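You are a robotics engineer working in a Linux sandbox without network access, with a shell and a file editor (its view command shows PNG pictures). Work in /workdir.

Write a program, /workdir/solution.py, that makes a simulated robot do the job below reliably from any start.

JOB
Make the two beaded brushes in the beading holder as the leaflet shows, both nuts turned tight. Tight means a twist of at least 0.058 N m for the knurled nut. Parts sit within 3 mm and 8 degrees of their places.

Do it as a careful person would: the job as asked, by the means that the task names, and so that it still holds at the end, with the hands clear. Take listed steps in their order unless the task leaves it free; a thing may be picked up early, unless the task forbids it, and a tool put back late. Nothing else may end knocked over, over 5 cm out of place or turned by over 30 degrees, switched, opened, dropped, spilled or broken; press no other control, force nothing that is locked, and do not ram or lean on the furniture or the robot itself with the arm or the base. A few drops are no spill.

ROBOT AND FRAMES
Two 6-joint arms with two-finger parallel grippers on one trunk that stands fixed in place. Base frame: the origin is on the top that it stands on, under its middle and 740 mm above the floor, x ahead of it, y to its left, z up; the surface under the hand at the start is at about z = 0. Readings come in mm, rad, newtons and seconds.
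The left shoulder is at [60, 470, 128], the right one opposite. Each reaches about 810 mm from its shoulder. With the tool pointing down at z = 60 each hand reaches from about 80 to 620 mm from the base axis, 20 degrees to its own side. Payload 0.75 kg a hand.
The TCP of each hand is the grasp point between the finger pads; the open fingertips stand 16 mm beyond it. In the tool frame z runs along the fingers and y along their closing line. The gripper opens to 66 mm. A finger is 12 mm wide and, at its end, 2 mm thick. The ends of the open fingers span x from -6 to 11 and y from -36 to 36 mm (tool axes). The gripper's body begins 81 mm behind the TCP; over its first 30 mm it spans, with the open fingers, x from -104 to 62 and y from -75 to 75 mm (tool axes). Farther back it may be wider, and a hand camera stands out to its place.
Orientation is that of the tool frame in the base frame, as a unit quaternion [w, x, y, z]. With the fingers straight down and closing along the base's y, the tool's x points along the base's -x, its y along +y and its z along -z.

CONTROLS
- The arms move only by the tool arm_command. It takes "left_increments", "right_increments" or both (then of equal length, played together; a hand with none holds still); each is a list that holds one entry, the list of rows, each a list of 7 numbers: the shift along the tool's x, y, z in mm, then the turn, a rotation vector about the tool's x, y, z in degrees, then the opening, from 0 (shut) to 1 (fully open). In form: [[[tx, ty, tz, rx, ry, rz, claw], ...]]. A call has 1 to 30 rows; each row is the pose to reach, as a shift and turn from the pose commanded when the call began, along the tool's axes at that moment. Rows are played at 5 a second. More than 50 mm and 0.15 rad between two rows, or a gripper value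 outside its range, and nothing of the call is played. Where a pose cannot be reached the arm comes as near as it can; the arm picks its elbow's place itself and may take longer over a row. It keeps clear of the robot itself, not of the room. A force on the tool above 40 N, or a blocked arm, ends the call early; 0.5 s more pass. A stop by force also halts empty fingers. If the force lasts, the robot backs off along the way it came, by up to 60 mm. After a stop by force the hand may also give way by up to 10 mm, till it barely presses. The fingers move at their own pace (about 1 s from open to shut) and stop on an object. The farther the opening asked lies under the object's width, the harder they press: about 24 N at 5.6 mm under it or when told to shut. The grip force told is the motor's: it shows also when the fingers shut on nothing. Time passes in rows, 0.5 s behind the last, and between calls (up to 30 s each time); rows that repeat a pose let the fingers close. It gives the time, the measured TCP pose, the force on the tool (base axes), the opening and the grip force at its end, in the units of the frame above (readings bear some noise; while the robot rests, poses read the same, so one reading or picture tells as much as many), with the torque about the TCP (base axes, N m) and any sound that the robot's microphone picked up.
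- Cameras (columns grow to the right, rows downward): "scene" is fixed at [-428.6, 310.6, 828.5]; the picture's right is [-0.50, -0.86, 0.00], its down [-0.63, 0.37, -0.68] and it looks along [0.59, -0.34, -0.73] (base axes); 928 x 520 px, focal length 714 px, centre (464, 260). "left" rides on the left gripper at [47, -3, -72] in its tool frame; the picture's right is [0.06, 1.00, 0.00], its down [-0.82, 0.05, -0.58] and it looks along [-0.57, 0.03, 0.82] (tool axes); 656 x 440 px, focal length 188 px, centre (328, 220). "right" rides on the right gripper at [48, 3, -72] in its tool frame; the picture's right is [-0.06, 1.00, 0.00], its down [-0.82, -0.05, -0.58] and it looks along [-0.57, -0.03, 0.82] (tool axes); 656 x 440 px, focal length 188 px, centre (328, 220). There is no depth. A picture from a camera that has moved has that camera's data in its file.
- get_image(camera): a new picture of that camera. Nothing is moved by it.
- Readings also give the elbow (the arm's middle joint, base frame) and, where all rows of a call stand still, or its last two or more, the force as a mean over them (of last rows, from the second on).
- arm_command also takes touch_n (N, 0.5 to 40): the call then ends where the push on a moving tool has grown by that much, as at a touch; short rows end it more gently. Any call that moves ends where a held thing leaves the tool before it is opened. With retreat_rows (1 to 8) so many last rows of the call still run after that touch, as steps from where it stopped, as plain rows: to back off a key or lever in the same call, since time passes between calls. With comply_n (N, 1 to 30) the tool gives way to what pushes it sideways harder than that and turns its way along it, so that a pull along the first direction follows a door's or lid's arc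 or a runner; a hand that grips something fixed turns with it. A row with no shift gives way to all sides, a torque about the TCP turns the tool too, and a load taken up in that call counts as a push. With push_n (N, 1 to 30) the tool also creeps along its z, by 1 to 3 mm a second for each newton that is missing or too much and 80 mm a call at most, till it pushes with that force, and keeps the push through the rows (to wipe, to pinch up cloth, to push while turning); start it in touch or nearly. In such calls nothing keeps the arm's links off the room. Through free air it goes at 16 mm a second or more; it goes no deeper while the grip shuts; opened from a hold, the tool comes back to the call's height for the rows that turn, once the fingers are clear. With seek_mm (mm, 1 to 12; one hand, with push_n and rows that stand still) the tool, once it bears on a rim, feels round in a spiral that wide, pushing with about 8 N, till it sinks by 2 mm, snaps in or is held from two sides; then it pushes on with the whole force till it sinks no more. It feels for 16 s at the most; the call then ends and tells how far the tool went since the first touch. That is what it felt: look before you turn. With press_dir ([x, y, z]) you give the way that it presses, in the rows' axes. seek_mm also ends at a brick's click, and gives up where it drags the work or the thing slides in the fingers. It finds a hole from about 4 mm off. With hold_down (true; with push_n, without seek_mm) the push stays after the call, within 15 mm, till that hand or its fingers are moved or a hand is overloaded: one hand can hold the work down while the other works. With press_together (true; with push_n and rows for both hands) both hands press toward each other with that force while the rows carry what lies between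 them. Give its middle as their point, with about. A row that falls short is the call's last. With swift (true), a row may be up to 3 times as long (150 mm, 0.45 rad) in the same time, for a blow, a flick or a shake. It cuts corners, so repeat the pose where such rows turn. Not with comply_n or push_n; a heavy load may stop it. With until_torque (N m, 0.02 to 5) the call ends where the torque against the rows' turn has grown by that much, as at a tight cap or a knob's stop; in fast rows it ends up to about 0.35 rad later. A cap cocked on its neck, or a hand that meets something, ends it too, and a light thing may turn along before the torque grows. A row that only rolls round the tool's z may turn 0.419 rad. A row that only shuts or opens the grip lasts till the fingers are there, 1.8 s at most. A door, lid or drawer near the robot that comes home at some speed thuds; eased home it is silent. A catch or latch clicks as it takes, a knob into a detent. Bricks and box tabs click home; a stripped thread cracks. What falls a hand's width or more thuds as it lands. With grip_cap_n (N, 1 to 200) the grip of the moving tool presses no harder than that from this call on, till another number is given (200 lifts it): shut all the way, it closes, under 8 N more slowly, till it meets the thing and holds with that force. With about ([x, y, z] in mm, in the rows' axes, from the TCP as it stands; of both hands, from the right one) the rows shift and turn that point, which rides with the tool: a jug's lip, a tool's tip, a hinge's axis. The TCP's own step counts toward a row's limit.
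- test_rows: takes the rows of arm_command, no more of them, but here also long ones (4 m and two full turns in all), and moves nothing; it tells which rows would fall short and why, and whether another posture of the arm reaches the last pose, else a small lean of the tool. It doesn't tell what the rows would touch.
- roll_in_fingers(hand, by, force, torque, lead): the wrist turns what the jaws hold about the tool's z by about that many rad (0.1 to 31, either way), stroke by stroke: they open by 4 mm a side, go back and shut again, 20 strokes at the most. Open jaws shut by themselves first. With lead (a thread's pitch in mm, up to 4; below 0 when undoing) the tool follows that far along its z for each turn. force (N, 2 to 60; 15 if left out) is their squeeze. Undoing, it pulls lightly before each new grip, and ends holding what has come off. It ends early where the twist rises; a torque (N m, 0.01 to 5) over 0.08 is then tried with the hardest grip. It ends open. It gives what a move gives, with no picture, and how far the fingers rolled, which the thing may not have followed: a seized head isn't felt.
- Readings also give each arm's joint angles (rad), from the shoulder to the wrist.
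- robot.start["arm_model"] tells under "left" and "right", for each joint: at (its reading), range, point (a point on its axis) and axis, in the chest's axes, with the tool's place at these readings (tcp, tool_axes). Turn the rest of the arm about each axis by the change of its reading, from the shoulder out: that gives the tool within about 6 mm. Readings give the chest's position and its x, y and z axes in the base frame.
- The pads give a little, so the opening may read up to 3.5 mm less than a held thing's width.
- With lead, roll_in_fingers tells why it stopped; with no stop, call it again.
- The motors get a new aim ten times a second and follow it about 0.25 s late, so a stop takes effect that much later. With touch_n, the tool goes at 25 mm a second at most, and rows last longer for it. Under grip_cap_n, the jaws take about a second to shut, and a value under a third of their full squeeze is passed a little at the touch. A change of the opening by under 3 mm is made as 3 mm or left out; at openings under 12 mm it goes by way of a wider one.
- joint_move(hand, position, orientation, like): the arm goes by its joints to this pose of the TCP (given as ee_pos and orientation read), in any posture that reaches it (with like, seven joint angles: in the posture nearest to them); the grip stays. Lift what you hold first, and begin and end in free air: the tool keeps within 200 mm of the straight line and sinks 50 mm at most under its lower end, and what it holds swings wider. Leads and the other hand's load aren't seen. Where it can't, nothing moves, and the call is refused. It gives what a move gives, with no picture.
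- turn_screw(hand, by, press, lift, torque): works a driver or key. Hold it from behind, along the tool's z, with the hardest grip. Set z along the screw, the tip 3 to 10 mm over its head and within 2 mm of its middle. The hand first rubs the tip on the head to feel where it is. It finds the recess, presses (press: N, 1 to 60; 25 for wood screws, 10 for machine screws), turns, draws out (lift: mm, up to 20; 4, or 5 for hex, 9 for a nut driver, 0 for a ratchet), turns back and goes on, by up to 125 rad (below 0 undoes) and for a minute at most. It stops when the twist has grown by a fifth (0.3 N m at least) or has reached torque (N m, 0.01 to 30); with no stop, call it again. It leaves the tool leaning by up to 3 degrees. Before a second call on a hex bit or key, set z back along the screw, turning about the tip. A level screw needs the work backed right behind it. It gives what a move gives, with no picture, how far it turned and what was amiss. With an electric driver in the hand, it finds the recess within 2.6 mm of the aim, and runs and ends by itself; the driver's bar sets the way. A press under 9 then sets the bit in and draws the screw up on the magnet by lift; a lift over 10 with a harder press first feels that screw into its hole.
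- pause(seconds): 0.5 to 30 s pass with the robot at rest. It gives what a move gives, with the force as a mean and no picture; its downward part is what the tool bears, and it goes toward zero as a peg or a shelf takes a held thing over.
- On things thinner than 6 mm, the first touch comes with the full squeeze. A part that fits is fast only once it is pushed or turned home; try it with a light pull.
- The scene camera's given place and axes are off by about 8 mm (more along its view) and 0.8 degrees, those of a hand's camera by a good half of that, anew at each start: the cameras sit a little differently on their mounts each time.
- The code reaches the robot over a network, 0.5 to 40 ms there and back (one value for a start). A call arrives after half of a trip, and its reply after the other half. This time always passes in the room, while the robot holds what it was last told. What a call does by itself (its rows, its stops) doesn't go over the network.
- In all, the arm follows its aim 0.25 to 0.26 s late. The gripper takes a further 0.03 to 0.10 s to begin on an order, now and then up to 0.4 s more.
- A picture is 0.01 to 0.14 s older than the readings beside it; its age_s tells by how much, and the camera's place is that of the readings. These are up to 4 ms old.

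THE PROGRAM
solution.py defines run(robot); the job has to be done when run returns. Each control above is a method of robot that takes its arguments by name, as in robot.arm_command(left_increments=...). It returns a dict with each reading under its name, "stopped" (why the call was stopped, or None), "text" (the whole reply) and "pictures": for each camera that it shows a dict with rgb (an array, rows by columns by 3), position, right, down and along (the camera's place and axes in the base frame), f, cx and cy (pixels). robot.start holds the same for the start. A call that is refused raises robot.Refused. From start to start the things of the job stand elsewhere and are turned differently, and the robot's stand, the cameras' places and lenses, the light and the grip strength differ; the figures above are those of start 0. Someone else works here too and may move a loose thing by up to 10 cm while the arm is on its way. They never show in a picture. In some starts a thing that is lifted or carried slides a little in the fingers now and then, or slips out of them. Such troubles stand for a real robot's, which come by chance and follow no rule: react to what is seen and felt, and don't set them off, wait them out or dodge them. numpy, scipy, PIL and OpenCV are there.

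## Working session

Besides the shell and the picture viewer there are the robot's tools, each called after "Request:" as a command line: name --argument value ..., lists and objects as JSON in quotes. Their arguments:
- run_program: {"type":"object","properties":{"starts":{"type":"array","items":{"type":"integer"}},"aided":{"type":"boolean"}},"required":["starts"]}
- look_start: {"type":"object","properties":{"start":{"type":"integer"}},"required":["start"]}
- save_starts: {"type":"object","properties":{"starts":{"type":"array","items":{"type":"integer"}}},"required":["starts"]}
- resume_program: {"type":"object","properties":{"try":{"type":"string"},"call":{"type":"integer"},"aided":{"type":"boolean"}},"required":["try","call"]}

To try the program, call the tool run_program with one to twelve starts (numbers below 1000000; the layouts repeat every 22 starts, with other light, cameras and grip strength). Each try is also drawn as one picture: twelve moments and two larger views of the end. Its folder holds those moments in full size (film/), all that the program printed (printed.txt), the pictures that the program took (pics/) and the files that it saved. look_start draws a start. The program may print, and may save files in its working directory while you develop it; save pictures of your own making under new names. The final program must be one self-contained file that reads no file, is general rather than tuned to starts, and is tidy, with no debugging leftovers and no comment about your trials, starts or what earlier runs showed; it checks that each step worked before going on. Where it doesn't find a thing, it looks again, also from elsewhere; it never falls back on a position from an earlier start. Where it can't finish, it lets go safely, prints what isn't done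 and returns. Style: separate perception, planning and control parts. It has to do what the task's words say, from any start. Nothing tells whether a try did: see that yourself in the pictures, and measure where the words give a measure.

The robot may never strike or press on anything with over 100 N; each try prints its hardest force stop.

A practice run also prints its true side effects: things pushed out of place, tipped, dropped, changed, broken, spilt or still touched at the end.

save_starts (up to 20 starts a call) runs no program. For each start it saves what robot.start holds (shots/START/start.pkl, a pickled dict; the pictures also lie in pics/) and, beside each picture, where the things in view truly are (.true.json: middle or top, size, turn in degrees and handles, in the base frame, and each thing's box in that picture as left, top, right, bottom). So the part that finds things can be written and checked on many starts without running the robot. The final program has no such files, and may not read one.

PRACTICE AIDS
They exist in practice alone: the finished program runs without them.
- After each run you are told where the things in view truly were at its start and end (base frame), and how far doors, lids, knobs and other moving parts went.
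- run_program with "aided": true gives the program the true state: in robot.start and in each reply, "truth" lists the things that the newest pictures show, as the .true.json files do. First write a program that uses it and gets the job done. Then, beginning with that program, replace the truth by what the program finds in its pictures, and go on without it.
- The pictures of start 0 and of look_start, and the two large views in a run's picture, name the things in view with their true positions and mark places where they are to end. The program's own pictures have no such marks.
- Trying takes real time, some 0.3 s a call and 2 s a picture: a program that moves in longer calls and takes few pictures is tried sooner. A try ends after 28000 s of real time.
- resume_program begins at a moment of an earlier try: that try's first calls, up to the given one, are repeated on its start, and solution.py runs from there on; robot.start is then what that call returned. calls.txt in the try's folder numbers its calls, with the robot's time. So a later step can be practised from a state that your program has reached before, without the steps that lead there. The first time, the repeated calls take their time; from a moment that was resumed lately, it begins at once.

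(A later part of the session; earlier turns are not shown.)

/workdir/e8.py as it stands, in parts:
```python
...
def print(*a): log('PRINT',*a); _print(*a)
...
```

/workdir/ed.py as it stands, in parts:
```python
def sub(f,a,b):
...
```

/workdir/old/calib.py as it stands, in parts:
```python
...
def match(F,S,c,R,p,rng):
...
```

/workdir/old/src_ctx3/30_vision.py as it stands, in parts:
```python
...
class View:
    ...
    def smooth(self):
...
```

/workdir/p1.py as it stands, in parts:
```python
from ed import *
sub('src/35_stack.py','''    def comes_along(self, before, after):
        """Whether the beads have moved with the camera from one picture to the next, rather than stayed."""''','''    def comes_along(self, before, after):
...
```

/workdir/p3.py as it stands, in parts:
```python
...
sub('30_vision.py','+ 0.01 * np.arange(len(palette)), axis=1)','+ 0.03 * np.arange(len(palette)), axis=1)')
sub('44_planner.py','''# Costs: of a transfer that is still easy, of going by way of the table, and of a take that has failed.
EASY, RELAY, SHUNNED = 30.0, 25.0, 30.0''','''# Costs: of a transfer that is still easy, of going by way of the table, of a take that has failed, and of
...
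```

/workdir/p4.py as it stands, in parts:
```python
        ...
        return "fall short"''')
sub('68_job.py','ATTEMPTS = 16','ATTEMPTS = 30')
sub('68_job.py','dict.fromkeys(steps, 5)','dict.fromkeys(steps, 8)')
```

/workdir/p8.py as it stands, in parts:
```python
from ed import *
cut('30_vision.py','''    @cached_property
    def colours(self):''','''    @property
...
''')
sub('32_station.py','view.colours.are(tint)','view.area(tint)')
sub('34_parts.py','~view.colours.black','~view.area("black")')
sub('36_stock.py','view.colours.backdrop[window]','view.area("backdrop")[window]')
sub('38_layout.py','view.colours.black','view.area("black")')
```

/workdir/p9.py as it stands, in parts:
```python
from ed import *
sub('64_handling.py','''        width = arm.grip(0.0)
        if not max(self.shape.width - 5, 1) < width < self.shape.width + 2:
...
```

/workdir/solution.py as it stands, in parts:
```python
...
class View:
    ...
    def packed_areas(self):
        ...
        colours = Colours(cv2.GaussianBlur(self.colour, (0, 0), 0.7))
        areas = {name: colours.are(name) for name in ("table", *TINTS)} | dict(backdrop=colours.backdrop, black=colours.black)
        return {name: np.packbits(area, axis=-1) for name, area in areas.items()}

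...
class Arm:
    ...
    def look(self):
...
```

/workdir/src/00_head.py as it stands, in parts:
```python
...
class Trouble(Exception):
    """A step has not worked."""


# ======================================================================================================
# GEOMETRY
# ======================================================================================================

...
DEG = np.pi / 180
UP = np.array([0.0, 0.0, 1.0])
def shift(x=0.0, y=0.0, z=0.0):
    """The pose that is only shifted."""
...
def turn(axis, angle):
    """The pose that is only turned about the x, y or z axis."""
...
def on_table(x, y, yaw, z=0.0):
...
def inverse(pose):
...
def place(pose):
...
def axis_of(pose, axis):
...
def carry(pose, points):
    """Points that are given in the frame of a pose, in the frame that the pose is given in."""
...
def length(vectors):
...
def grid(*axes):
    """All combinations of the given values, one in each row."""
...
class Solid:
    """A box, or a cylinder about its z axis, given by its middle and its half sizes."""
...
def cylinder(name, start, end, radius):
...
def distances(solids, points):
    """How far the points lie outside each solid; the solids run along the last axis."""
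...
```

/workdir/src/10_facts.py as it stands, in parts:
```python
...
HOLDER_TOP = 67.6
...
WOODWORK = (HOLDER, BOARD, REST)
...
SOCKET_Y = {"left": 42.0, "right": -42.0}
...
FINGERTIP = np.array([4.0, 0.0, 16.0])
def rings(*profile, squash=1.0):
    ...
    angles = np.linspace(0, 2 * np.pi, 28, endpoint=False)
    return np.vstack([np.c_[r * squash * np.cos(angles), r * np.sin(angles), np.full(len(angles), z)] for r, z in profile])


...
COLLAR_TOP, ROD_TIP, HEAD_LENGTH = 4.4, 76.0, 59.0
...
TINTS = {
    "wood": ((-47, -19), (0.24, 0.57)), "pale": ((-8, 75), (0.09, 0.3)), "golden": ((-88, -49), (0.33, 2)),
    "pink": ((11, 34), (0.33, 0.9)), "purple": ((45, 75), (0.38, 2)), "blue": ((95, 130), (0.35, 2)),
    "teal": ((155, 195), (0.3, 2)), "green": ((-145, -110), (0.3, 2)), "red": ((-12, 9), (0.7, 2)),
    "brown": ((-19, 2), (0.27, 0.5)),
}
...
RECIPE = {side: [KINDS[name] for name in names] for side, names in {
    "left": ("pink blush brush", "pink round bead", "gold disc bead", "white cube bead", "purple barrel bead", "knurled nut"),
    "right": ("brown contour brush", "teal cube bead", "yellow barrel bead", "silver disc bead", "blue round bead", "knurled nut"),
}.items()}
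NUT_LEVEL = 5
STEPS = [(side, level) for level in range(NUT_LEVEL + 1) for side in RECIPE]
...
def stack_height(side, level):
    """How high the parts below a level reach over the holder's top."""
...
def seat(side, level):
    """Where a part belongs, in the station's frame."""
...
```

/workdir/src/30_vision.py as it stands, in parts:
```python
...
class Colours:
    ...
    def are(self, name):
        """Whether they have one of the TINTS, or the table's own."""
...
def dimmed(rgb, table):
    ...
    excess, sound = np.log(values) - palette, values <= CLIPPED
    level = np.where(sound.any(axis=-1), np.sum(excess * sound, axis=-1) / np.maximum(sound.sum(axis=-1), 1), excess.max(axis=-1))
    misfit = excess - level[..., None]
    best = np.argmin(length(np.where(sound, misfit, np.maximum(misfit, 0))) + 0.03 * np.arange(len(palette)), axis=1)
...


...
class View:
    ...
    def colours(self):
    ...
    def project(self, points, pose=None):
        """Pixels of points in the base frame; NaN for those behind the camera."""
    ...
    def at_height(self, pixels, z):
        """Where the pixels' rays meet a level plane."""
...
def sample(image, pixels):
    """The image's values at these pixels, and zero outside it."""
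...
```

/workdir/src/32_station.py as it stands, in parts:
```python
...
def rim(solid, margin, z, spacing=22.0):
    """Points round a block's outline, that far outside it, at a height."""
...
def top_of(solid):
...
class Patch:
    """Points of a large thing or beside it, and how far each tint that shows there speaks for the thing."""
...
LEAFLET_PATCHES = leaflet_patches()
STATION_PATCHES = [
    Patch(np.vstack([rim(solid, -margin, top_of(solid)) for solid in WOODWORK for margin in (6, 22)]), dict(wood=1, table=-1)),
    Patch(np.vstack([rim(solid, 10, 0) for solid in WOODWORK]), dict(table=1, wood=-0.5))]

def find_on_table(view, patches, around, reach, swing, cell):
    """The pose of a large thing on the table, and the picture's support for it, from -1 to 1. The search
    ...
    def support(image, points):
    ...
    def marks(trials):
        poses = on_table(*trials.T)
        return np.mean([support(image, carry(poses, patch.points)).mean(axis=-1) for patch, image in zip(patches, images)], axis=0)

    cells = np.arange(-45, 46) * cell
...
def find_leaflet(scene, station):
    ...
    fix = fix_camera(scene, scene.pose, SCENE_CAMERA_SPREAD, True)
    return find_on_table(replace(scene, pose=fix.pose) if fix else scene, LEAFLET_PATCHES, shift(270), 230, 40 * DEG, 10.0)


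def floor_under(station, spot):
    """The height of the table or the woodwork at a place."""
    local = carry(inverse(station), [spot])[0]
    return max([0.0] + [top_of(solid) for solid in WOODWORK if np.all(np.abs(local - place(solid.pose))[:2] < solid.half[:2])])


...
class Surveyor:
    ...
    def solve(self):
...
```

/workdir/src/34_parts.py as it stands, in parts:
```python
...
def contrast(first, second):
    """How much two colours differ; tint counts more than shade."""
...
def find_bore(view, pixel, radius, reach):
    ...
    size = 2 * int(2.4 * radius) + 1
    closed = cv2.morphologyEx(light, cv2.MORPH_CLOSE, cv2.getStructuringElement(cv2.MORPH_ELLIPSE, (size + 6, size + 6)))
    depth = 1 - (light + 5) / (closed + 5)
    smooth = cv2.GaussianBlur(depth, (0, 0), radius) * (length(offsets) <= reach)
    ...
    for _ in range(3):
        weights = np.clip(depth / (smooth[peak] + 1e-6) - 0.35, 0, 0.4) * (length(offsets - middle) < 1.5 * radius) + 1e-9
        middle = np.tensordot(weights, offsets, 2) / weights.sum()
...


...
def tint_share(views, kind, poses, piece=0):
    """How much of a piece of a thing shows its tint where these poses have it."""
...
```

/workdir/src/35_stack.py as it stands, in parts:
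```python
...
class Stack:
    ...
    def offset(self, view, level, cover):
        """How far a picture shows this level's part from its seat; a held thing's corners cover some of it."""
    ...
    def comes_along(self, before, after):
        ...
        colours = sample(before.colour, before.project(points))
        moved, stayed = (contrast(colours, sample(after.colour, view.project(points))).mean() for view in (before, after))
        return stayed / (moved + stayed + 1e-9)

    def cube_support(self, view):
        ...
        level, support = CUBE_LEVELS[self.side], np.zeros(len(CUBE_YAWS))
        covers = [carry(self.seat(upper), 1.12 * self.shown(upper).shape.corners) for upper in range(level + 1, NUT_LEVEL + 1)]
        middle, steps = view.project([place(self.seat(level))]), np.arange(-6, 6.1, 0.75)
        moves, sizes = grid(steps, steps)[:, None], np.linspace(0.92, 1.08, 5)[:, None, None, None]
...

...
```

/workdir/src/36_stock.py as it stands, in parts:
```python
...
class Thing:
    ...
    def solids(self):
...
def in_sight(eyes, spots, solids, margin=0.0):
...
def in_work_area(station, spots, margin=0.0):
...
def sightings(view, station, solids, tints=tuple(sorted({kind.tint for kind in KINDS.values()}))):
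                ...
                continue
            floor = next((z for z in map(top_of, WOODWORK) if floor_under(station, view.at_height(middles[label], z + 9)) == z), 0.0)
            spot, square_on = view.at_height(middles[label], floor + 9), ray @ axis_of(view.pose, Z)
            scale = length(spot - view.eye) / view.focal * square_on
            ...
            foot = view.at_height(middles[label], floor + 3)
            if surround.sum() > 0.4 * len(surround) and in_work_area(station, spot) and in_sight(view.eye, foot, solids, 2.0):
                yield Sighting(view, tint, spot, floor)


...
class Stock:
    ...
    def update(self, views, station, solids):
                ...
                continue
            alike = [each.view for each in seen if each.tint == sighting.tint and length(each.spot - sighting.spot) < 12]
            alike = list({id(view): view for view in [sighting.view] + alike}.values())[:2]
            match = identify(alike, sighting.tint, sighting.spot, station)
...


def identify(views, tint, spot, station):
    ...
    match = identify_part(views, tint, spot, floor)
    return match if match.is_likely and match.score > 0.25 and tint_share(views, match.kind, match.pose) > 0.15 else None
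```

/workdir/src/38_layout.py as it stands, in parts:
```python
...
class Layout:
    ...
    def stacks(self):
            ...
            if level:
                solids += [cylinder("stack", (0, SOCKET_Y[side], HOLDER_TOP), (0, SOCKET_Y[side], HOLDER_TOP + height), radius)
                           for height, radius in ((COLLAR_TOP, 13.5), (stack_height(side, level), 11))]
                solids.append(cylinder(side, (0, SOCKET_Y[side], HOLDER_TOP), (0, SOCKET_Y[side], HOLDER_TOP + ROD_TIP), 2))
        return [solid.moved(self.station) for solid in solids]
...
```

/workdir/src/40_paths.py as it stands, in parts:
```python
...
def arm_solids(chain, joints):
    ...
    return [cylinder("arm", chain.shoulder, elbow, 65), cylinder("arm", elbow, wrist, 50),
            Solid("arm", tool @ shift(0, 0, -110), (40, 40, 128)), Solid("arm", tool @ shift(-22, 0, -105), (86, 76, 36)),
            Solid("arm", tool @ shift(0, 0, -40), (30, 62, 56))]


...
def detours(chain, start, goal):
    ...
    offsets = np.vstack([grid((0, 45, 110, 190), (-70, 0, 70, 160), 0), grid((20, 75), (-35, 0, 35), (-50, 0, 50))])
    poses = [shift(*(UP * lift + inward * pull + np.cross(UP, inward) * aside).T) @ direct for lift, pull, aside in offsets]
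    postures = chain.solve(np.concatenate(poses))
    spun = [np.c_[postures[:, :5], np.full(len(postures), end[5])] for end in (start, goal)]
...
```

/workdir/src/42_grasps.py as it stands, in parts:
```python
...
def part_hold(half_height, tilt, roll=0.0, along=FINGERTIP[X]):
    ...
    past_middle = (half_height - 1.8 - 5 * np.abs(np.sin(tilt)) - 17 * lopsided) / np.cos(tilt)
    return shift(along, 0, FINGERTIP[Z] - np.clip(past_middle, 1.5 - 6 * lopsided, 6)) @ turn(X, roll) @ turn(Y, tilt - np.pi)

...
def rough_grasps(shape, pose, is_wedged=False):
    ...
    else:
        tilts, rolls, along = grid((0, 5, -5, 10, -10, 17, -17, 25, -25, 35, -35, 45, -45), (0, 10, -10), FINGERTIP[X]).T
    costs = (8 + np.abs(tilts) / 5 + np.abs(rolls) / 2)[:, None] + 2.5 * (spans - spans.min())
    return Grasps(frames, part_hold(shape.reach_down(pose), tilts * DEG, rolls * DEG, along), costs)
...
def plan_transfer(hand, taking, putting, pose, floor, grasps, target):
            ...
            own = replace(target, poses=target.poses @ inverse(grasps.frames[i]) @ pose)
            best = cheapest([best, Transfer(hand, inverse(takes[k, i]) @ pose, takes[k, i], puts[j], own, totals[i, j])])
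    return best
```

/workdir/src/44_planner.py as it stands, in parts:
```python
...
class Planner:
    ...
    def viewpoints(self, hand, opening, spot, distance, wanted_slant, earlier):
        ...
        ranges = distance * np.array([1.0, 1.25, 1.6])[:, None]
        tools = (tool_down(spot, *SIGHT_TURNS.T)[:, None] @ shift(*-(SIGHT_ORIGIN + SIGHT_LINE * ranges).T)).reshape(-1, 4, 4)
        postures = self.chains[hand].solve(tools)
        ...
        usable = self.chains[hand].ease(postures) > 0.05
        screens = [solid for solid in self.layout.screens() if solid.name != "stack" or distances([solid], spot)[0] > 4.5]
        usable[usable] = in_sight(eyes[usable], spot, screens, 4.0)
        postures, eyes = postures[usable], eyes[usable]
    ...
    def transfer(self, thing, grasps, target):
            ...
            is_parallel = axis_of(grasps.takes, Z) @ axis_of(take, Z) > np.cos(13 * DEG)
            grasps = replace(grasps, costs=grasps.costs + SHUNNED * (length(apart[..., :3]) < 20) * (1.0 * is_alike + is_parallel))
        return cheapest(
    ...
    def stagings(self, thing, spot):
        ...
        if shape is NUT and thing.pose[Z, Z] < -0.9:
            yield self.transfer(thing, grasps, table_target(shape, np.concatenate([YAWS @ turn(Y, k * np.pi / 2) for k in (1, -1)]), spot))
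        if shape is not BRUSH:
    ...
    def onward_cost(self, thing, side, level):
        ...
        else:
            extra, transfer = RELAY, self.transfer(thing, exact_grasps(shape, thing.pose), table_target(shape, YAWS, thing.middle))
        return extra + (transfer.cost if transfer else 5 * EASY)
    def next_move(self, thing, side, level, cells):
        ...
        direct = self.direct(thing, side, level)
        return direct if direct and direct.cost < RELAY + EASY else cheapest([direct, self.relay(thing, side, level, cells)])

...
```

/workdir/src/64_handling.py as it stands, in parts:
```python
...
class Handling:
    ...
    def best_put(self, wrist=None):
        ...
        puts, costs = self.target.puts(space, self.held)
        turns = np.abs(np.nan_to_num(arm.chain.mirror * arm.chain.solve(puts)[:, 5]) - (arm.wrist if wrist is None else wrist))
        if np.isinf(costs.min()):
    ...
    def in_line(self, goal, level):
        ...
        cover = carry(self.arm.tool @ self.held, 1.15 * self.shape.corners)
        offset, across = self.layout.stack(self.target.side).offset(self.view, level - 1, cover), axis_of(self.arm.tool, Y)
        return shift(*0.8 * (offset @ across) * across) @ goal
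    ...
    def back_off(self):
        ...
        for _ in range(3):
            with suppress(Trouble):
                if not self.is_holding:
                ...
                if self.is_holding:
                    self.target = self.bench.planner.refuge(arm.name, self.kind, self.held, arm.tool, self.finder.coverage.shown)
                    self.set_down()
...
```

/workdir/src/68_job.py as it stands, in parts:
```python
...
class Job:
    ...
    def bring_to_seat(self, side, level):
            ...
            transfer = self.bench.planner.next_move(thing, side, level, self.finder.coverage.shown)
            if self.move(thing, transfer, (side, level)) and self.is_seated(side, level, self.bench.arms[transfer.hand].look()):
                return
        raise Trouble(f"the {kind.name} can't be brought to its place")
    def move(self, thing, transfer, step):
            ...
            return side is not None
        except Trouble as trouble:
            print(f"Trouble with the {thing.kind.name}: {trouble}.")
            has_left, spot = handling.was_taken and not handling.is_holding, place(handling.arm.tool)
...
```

```bash
cd /workdir && cp -r src old/src_ctx10a && cp solution.py old/solution_ctx10a.py && cat > w1.py <<'EOF'
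from ed import sub
sub('10_facts.py','''    return np.vstack([np.c_[r * squash * np.cos(angles), r * np.sin(angles), np.full(len(angles), z)] for r, z in profile])''',
'''    return np.vstack([np.c_[r * squash * np.cos(angles), r * np.sin(angles), np.full(len(angles), z)]
                      for r, z in profile])''')
sub('10_facts.py','''    "left": ("pink blush brush", "pink round bead", "gold disc bead", "white cube bead", "purple barrel bead", "knurled nut"),
    "right": ("brown contour brush", "teal cube bead", "yellow barrel bead", "silver disc bead", "blue round bead", "knurled nut"),''',
'''    "left": ("pink blush brush",
             "pink round bead", "gold disc bead", "white cube bead", "purple barrel bead", "knurled nut"),
    "right": ("brown contour brush",
              "teal cube bead", "yellow barrel bead", "silver disc bead", "blue round bead", "knurled nut"),''')
sub('30_vision.py','''    level = np.where(sound.any(axis=-1), np.sum(excess * sound, axis=-1) / np.maximum(sound.sum(axis=-1), 1), excess.max(axis=-1))''',
'''    level = np.where(sound.any(axis=-1), np.sum(excess * sound, axis=-1) / np.maximum(sound.sum(axis=-1), 1),
                     excess.max(axis=-1))''')
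sub('30_vision.py','''        areas = {name: colours.are(name) for name in ("table", *TINTS)} | dict(backdrop=colours.backdrop, black=colours.black)''',
'''        areas = ({name: colours.are(name) for name in ("table", *TINTS)}
                 | dict(backdrop=colours.backdrop, black=colours.black))''')
sub('32_station.py','''    Patch(np.vstack([rim(solid, -margin, top_of(solid)) for solid in WOODWORK for margin in (6, 22)]), dict(wood=1, table=-1)),''',
'''    Patch(np.vstack([rim(solid, -margin, top_of(solid)) for solid in WOODWORK for margin in (6, 22)]),
          dict(wood=1, table=-1)),''')
sub('32_station.py','''        return np.mean([support(image, carry(poses, patch.points)).mean(axis=-1) for patch, image in zip(patches, images)], axis=0)''',
'''        return np.mean([support(image, carry(poses, patch.points)).mean(axis=-1)
                        for patch, image in zip(patches, images)], axis=0)''')
sub('32_station.py','''    return find_on_table(replace(scene, pose=fix.pose) if fix else scene, LEAFLET_PATCHES, shift(270), 230, 40 * DEG, 10.0)''',
'''    return find_on_table(replace(scene, pose=fix.pose) if fix else scene, LEAFLET_PATCHES,
                         shift(270), 230, 40 * DEG, 10.0)''')
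sub('32_station.py','''    return max([0.0] + [top_of(solid) for solid in WOODWORK if np.all(np.abs(local - place(solid.pose))[:2] < solid.half[:2])])''',
'''    return max([0.0] + [top_of(solid) for solid in WOODWORK
                        if np.all(np.abs(local - place(solid.pose))[:2] < solid.half[:2])])''')
sub('34_parts.py','''    closed = cv2.morphologyEx(light, cv2.MORPH_CLOSE, cv2.getStructuringElement(cv2.MORPH_ELLIPSE, (size + 6, size + 6)))''',
'''    closed = cv2.morphologyEx(light, cv2.MORPH_CLOSE,
                              cv2.getStructuringElement(cv2.MORPH_ELLIPSE, (size + 6, size + 6)))''')
sub('34_parts.py','''        weights = np.clip(depth / (smooth[peak] + 1e-6) - 0.35, 0, 0.4) * (length(offsets - middle) < 1.5 * radius) + 1e-9''',
'''        weights = (np.clip(depth / (smooth[peak] + 1e-6) - 0.35, 0, 0.4)
                   * (length(offsets - middle) < 1.5 * radius) + 1e-9)''')
sub('35_stack.py','''        moved, stayed = (contrast(colours, sample(after.colour, view.project(points))).mean() for view in (before, after))''',
'''        moved, stayed = (contrast(colours, sample(after.colour, view.project(points))).mean()
                         for view in (before, after))''')
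sub('35_stack.py','''        covers = [carry(self.seat(upper), 1.12 * self.shown(upper).shape.corners) for upper in range(level + 1, NUT_LEVEL + 1)]''',
'''        covers = [carry(self.seat(upper), 1.12 * self.shown(upper).shape.corners)
                  for upper in range(level + 1, NUT_LEVEL + 1)]''')
sub('36_stock.py','''            floor = next((z for z in map(top_of, WOODWORK) if floor_under(station, view.at_height(middles[label], z + 9)) == z), 0.0)''',
'''            floor = next((z for z in map(top_of, WOODWORK)
                          if floor_under(station, view.at_height(middles[label], z + 9)) == z), 0.0)''')
sub('36_stock.py','''            if surround.sum() > 0.4 * len(surround) and in_work_area(station, spot) and in_sight(view.eye, foot, solids, 2.0):''',
'''            if (surround.sum() > 0.4 * len(surround) and in_work_area(station, spot)
                    and in_sight(view.eye, foot, solids, 2.0)):''')
sub('36_stock.py','''            alike = [each.view for each in seen if each.tint == sighting.tint and length(each.spot - sighting.spot) < 12]''',
'''            alike = [each.view for each in seen
                     if each.tint == sighting.tint and length(each.spot - sighting.spot) < 12]''')
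sub('36_stock.py','''    return match if match.is_likely and match.score > 0.25 and tint_share(views, match.kind, match.pose) > 0.15 else None''',
'''    is_good = match.is_likely and match.score > 0.25 and tint_share(views, match.kind, match.pose) > 0.15
    return match if is_good else None''')
sub('38_layout.py','''                solids += [cylinder("stack", (0, SOCKET_Y[side], HOLDER_TOP), (0, SOCKET_Y[side], HOLDER_TOP + height), radius)
                           for height, radius in ((COLLAR_TOP, 13.5), (stack_height(side, level), 11))]
                solids.append(cylinder(side, (0, SOCKET_Y[side], HOLDER_TOP), (0, SOCKET_Y[side], HOLDER_TOP + ROD_TIP), 2))''',
'''                foot = place(seat(side, 0))
                solids += [cylinder(name, foot, foot + height * UP, radius) for name, height, radius in (
                    ("stack", COLLAR_TOP, 13.5), ("stack", stack_height(side, level), 11), (side, ROD_TIP, 2))]''')
sub('40_paths.py','''            Solid("arm", tool @ shift(0, 0, -110), (40, 40, 128)), Solid("arm", tool @ shift(-22, 0, -105), (86, 76, 36)),
''','''            Solid("arm", tool @ shift(0, 0, -110), (40, 40, 128)),
            Solid("arm", tool @ shift(-22, 0, -105), (86, 76, 36)),
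''')
sub('40_paths.py','''    poses = [shift(*(UP * lift + inward * pull + np.cross(UP, inward) * aside).T) @ direct for lift, pull, aside in offsets]''',
'''    poses = [shift(*(UP * lift + inward * pull + np.cross(UP, inward) * aside).T) @ direct
             for lift, pull, aside in offsets]''')
sub('42_grasps.py','''    return shift(along, 0, FINGERTIP[Z] - np.clip(past_middle, 1.5 - 6 * lopsided, 6)) @ turn(X, roll) @ turn(Y, tilt - np.pi)''',
'''    depth = FINGERTIP[Z] - np.clip(past_middle, 1.5 - 6 * lopsided, 6)
    return shift(along, 0, depth) @ turn(X, roll) @ turn(Y, tilt - np.pi)''')
sub('42_grasps.py','''        tilts, rolls, along = grid((0, 5, -5, 10, -10, 17, -17, 25, -25, 35, -35, 45, -45), (0, 10, -10), FINGERTIP[X]).T''',
'''        tilts, rolls, along = grid((0, 5, -5, 10, -10, 17, -17, 25, -25, 35, -35, 45, -45), (0, 10, -10),
                                   FINGERTIP[X]).T''')
sub('42_grasps.py','''            best = cheapest([best, Transfer(hand, inverse(takes[k, i]) @ pose, takes[k, i], puts[j], own, totals[i, j])])''',
'''            transfer = Transfer(hand, inverse(takes[k, i]) @ pose, takes[k, i], puts[j], own, totals[i, j])
            best = cheapest([best, transfer])''')
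sub('44_planner.py','''        tools = (tool_down(spot, *SIGHT_TURNS.T)[:, None] @ shift(*-(SIGHT_ORIGIN + SIGHT_LINE * ranges).T)).reshape(-1, 4, 4)''',
'''        setbacks = shift(*-(SIGHT_ORIGIN + SIGHT_LINE * ranges).T)
        tools = (tool_down(spot, *SIGHT_TURNS.T)[:, None] @ setbacks).reshape(-1, 4, 4)''')
sub('44_planner.py','''        screens = [solid for solid in self.layout.screens() if solid.name != "stack" or distances([solid], spot)[0] > 4.5]''',
'''        screens = [solid for solid in self.layout.screens()
                   if solid.name != "stack" or distances([solid], spot)[0] > 4.5]''')
sub('44_planner.py','''            grasps = replace(grasps, costs=grasps.costs + SHUNNED * (length(apart[..., :3]) < 20) * (1.0 * is_alike + is_parallel))''',
'''            is_near = length(apart[..., :3]) < 20
            grasps = replace(grasps, costs=grasps.costs + SHUNNED * is_near * (1.0 * is_alike + is_parallel))''')
sub('44_planner.py','''            yield self.transfer(thing, grasps, table_target(shape, np.concatenate([YAWS @ turn(Y, k * np.pi / 2) for k in (1, -1)]), spot))''',
'''            lying = np.concatenate([YAWS @ turn(Y, k * np.pi / 2) for k in (1, -1)])
            yield self.transfer(thing, grasps, table_target(shape, lying, spot))''')
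sub('44_planner.py','''            extra, transfer = RELAY, self.transfer(thing, exact_grasps(shape, thing.pose), table_target(shape, YAWS, thing.middle))''',
'''            standing = table_target(shape, YAWS, thing.middle)
            extra, transfer = RELAY, self.transfer(thing, exact_grasps(shape, thing.pose), standing)''')
sub('44_planner.py','''        return direct if direct and direct.cost < RELAY + EASY else cheapest([direct, self.relay(thing, side, level, cells)])''',
'''        if direct and direct.cost < RELAY + EASY:
            return direct
        return cheapest([direct, self.relay(thing, side, level, cells)])''')
sub('64_handling.py','''        turns = np.abs(np.nan_to_num(arm.chain.mirror * arm.chain.solve(puts)[:, 5]) - (arm.wrist if wrist is None else wrist))''',
'''        wrists = np.nan_to_num(arm.chain.mirror * arm.chain.solve(puts)[:, 5])
        turns = np.abs(wrists - (arm.wrist if wrist is None else wrist))''')
sub('64_handling.py','''        offset, across = self.layout.stack(self.target.side).offset(self.view, level - 1, cover), axis_of(self.arm.tool, Y)''',
'''        offset = self.layout.stack(self.target.side).offset(self.view, level - 1, cover)
        across = axis_of(self.arm.tool, Y)''')
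sub('64_handling.py','''                    self.target = self.bench.planner.refuge(arm.name, self.kind, self.held, arm.tool, self.finder.coverage.shown)''',
'''                    cells = self.finder.coverage.shown
                    self.target = self.bench.planner.refuge(arm.name, self.kind, self.held, arm.tool, cells)''')
sub('68_job.py','''            if self.move(thing, transfer, (side, level)) and self.is_seated(side, level, self.bench.arms[transfer.hand].look()):
                return''',
'''            may_be_there = self.move(thing, transfer, (side, level))
            if may_be_there and self.is_seated(side, level, self.bench.arms[transfer.hand].look()):
                return''')
# numerical failures are treated like any other trouble
sub('00_head.py','''    """A step has not worked."""
''','''    """A step has not worked."""


# What ends a step: a trouble, or a computation that breaks down on what it is given.
FAILURES = (Trouble, ValueError, IndexError, cv2.error)
''')
sub('68_job.py','''        except Trouble as trouble:
            print(f"Trouble with the {thing.kind.name}: {trouble}.")''','''        except FAILURES as trouble:
            print(f"Trouble with the {thing.kind.name}: {trouble}.")''')
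sub('68_job.py','''            except Trouble as trouble:
                print(f"Trouble with the {side} nut: {trouble}.")''','''            except FAILURES as trouble:
                print(f"Trouble with the {side} nut: {trouble}.")''')
sub('68_job.py','''    except Trouble as trouble:
        print(f"Giving up: {trouble}.")''','''    except FAILURES as trouble:
        print(f"Giving up: {trouble}.")''')
sub('64_handling.py','''            with suppress(Trouble):''','''            with suppress(*FAILURES):''')
EOF
python w1.py && python build.py && awk 'length > 120 {print FILENAME": "FNR": "length}' solution.py; python - <<'EOF'
import ast,difflib
a=ast.unparse(ast.parse(open('/workdir/old/solution_ctx10a.py').read())).split('\n')
b=ast.unparse(ast.parse(open('/workdir/solution.py').read())).split('\n')
for l in difflib.unified_diff(a,b,lineterm='',n=0): print(l[:220])
EOF
python - <<'EOF'
import sys; sys.path.insert(0,'/workdir'); sys.path.insert(0,'/workdir/old')
import numpy as np, solution as n, solution_ctx10a as o
for lv in range(7):
    s=[m.Layout(m.on_table(165,-50,0.3), m.shift(270), [np.array([60,470,128.])], levels=dict(left=lv,right=max(lv-1,0))).stacks() for m in (n,o)]
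    assert len(s[0])==len(s[1])
    for p,q in zip(*s): assert p.name==q.name and np.allclose(p.pose,q.pose) and np.allclose(p.half,q.half)
print('stacks same')
EOF
```

```text
3078 lines
--- 
+++ 
@@ -26,0 +27 @@
+FAILURES = (Trouble, ValueError, IndexError, cv2.error)
@@ -1186 +1187,2 @@
-    return match if match.is_likely and match.score > 0.25 and (tint_share(views, match.kind, match.pose) > 0.15) else None
+    is_good = match.is_likely and match.score > 0.25 and (tint_share(views, match.kind, match.pose) > 0.15)
+    return match if is_good else None
@@ -1217,2 +1219,2 @@
-                solids += [cylinder('stack', (0, SOCKET_Y[side], HOLDER_TOP), (0, SOCKET_Y[side], HOLDER_TOP + height), radius) for height, radius in ((COLLAR_TOP, 13.5), (stack_height(side, level), 11))]
-                solids.append(cylinder(side, (0, SOCKET_Y[side], HOLDER_TOP), (0, SOCKET_Y[side], HOLDER_TOP + ROD_TIP), 2))
+                foot = place(seat(side, 0))
+                solids += [cylinder(name, foot, foot + height * UP, radius) for name, height, radius in (('stack', COLLAR_TOP, 13.5), ('stack', stack_height(side, level), 11), (side, ROD_TIP, 2))]
@@ -1462 +1464,2 @@
-    return shift(along, 0, FINGERTIP[Z] - np.clip(past_middle, 1.5 - 6 * lopsided, 6)) @ turn(X, roll) @ turn(Y, tilt - np.pi)
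+    depth = FINGERTIP[Z] - np.clip(past_middle, 1.5 - 6 * lopsided, 6)
+    return shift(along, 0, depth) @ turn(X, roll) @ turn(Y, tilt - np.pi)
@@ -1558 +1561,2 @@
-            best = cheapest([best, Transfer(hand, inverse(takes[k, i]) @ pose, takes[k, i], puts[j], own, totals[i, j])])
+            transfer = Transfer(hand, inverse(takes[k, i]) @ pose, takes[k, i], puts[j], own, totals[i, j])
+            best = cheapest([best, transfer])
@@ -1594 +1598,2 @@
-        tools = (tool_down(spot, *SIGHT_TURNS.T)[:, None] @ shift(*-(SIGHT_ORIGIN + SIGHT_LINE * ranges).T)).reshape(-1, 4, 4)
+        setbacks = shift(*-(SIGHT_ORIGIN + SIGHT_LINE * ranges).T)
+        tools = (tool_down(spot, *SIGHT_TURNS.T)[:, None] @ setbacks).reshape(-1, 4, 4)
@@ -1617 +1622,2 @@
-            grasps = replace(grasps, costs=grasps.costs + SHUNNED * (length(apart[..., :3]) < 20) * (1.0 * is_alike + is_parallel))
+            is_near = length(apart[..., :3]) < 20
+            grasps = replace(grasps, costs=grasps.costs + SHUNNED * is_near * (1.0 * is_alike + is_parallel))
@@ -1651 +1657,2 @@
-            yield self.transfer(thing, grasps, table_target(shape, np.concatenate([YAWS @ turn(Y, k * np.pi / 2) for k in (1, -1)]), spot))
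+            lying = np.concatenate([YAWS @ turn(Y, k * np.pi / 2) for k in (1, -1)])
+            yield self.transfer(thing, grasps, table_target(shape, lying, spot))
@@ -1687 +1694,2 @@
-            extra, transfer = (RELAY, self.transfer(thing, exact_grasps(shape, thing.pose), table_target(shape, YAWS, thing.middle)))
+            standing = table_target(shape, YAWS, thing.middle)
+            extra, transfer = (RELAY, self.transfer(thing, exact_grasps(shape, thing.pose), standing))
@@ -1693 +1701,3 @@
-        return direct if direct and direct.cost < RELAY + EASY else cheapest([direct, self.relay(thing, side, level, cells)])
+        if direct and direct.cost < RELAY + EASY:
+            return direct
+        return cheapest([direct, self.relay(thing, side, level, cells)])
@@ -2261 +2271,2 @@
-        turns = np.abs(np.nan_to_num(arm.chain.mirror * arm.chain.solve(puts)[:, 5]) - (arm.wrist if wrist is None else wrist))
+        wrists = np.nan_to_num(arm.chain.mirror * arm.chain.solve(puts)[:, 5])
+        turns = np.abs(wrists - (arm.wrist if wrist is None else wrist))
@@ -2307 +2318,2 @@
-        offset, across = (self.layout.stack(self.target.side).offset(self.view, level - 1, cover), axis_of(self.arm.tool, Y))
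+        offset = self.layout.stack(self.target.side).offset(self.view, level - 1, cover)
+        across = axis_of(self.arm.tool, Y)
@@ -2373 +2385 @@
-            with suppress(Trouble):
+            with suppress(*FAILURES):
@@ -2379 +2391,2 @@
-                    self.target = self.bench.planner.refuge(arm.name, self.kind, self.held, arm.tool, self.finder.coverage.shown)
+                    cells = self.finder.coverage.shown
+                    self.target = self.bench.planner.refuge(arm.name, self.kind, self.held, arm.tool, cells)
@@ -2606 +2619,2 @@
-            if self.move(thing, transfer, (side, level)) and self.is_seated(side, level, self.bench.arms[transfer.hand].look()):
+            may_be_there = self.move(thing, transfer, (side, level))
+            if may_be_there and self.is_seated(side, level, self.bench.arms[transfer.hand].look()):
@@ -2623 +2637 @@
-        except Trouble as trouble:
+        except FAILURES as trouble:
@@ -2651 +2665 @@
-            except Trouble as trouble:
+            except FAILURES as trouble:
@@ -2674 +2688 @@
-    except Trouble as trouble:
+    except FAILURES as trouble:
stacks same
```

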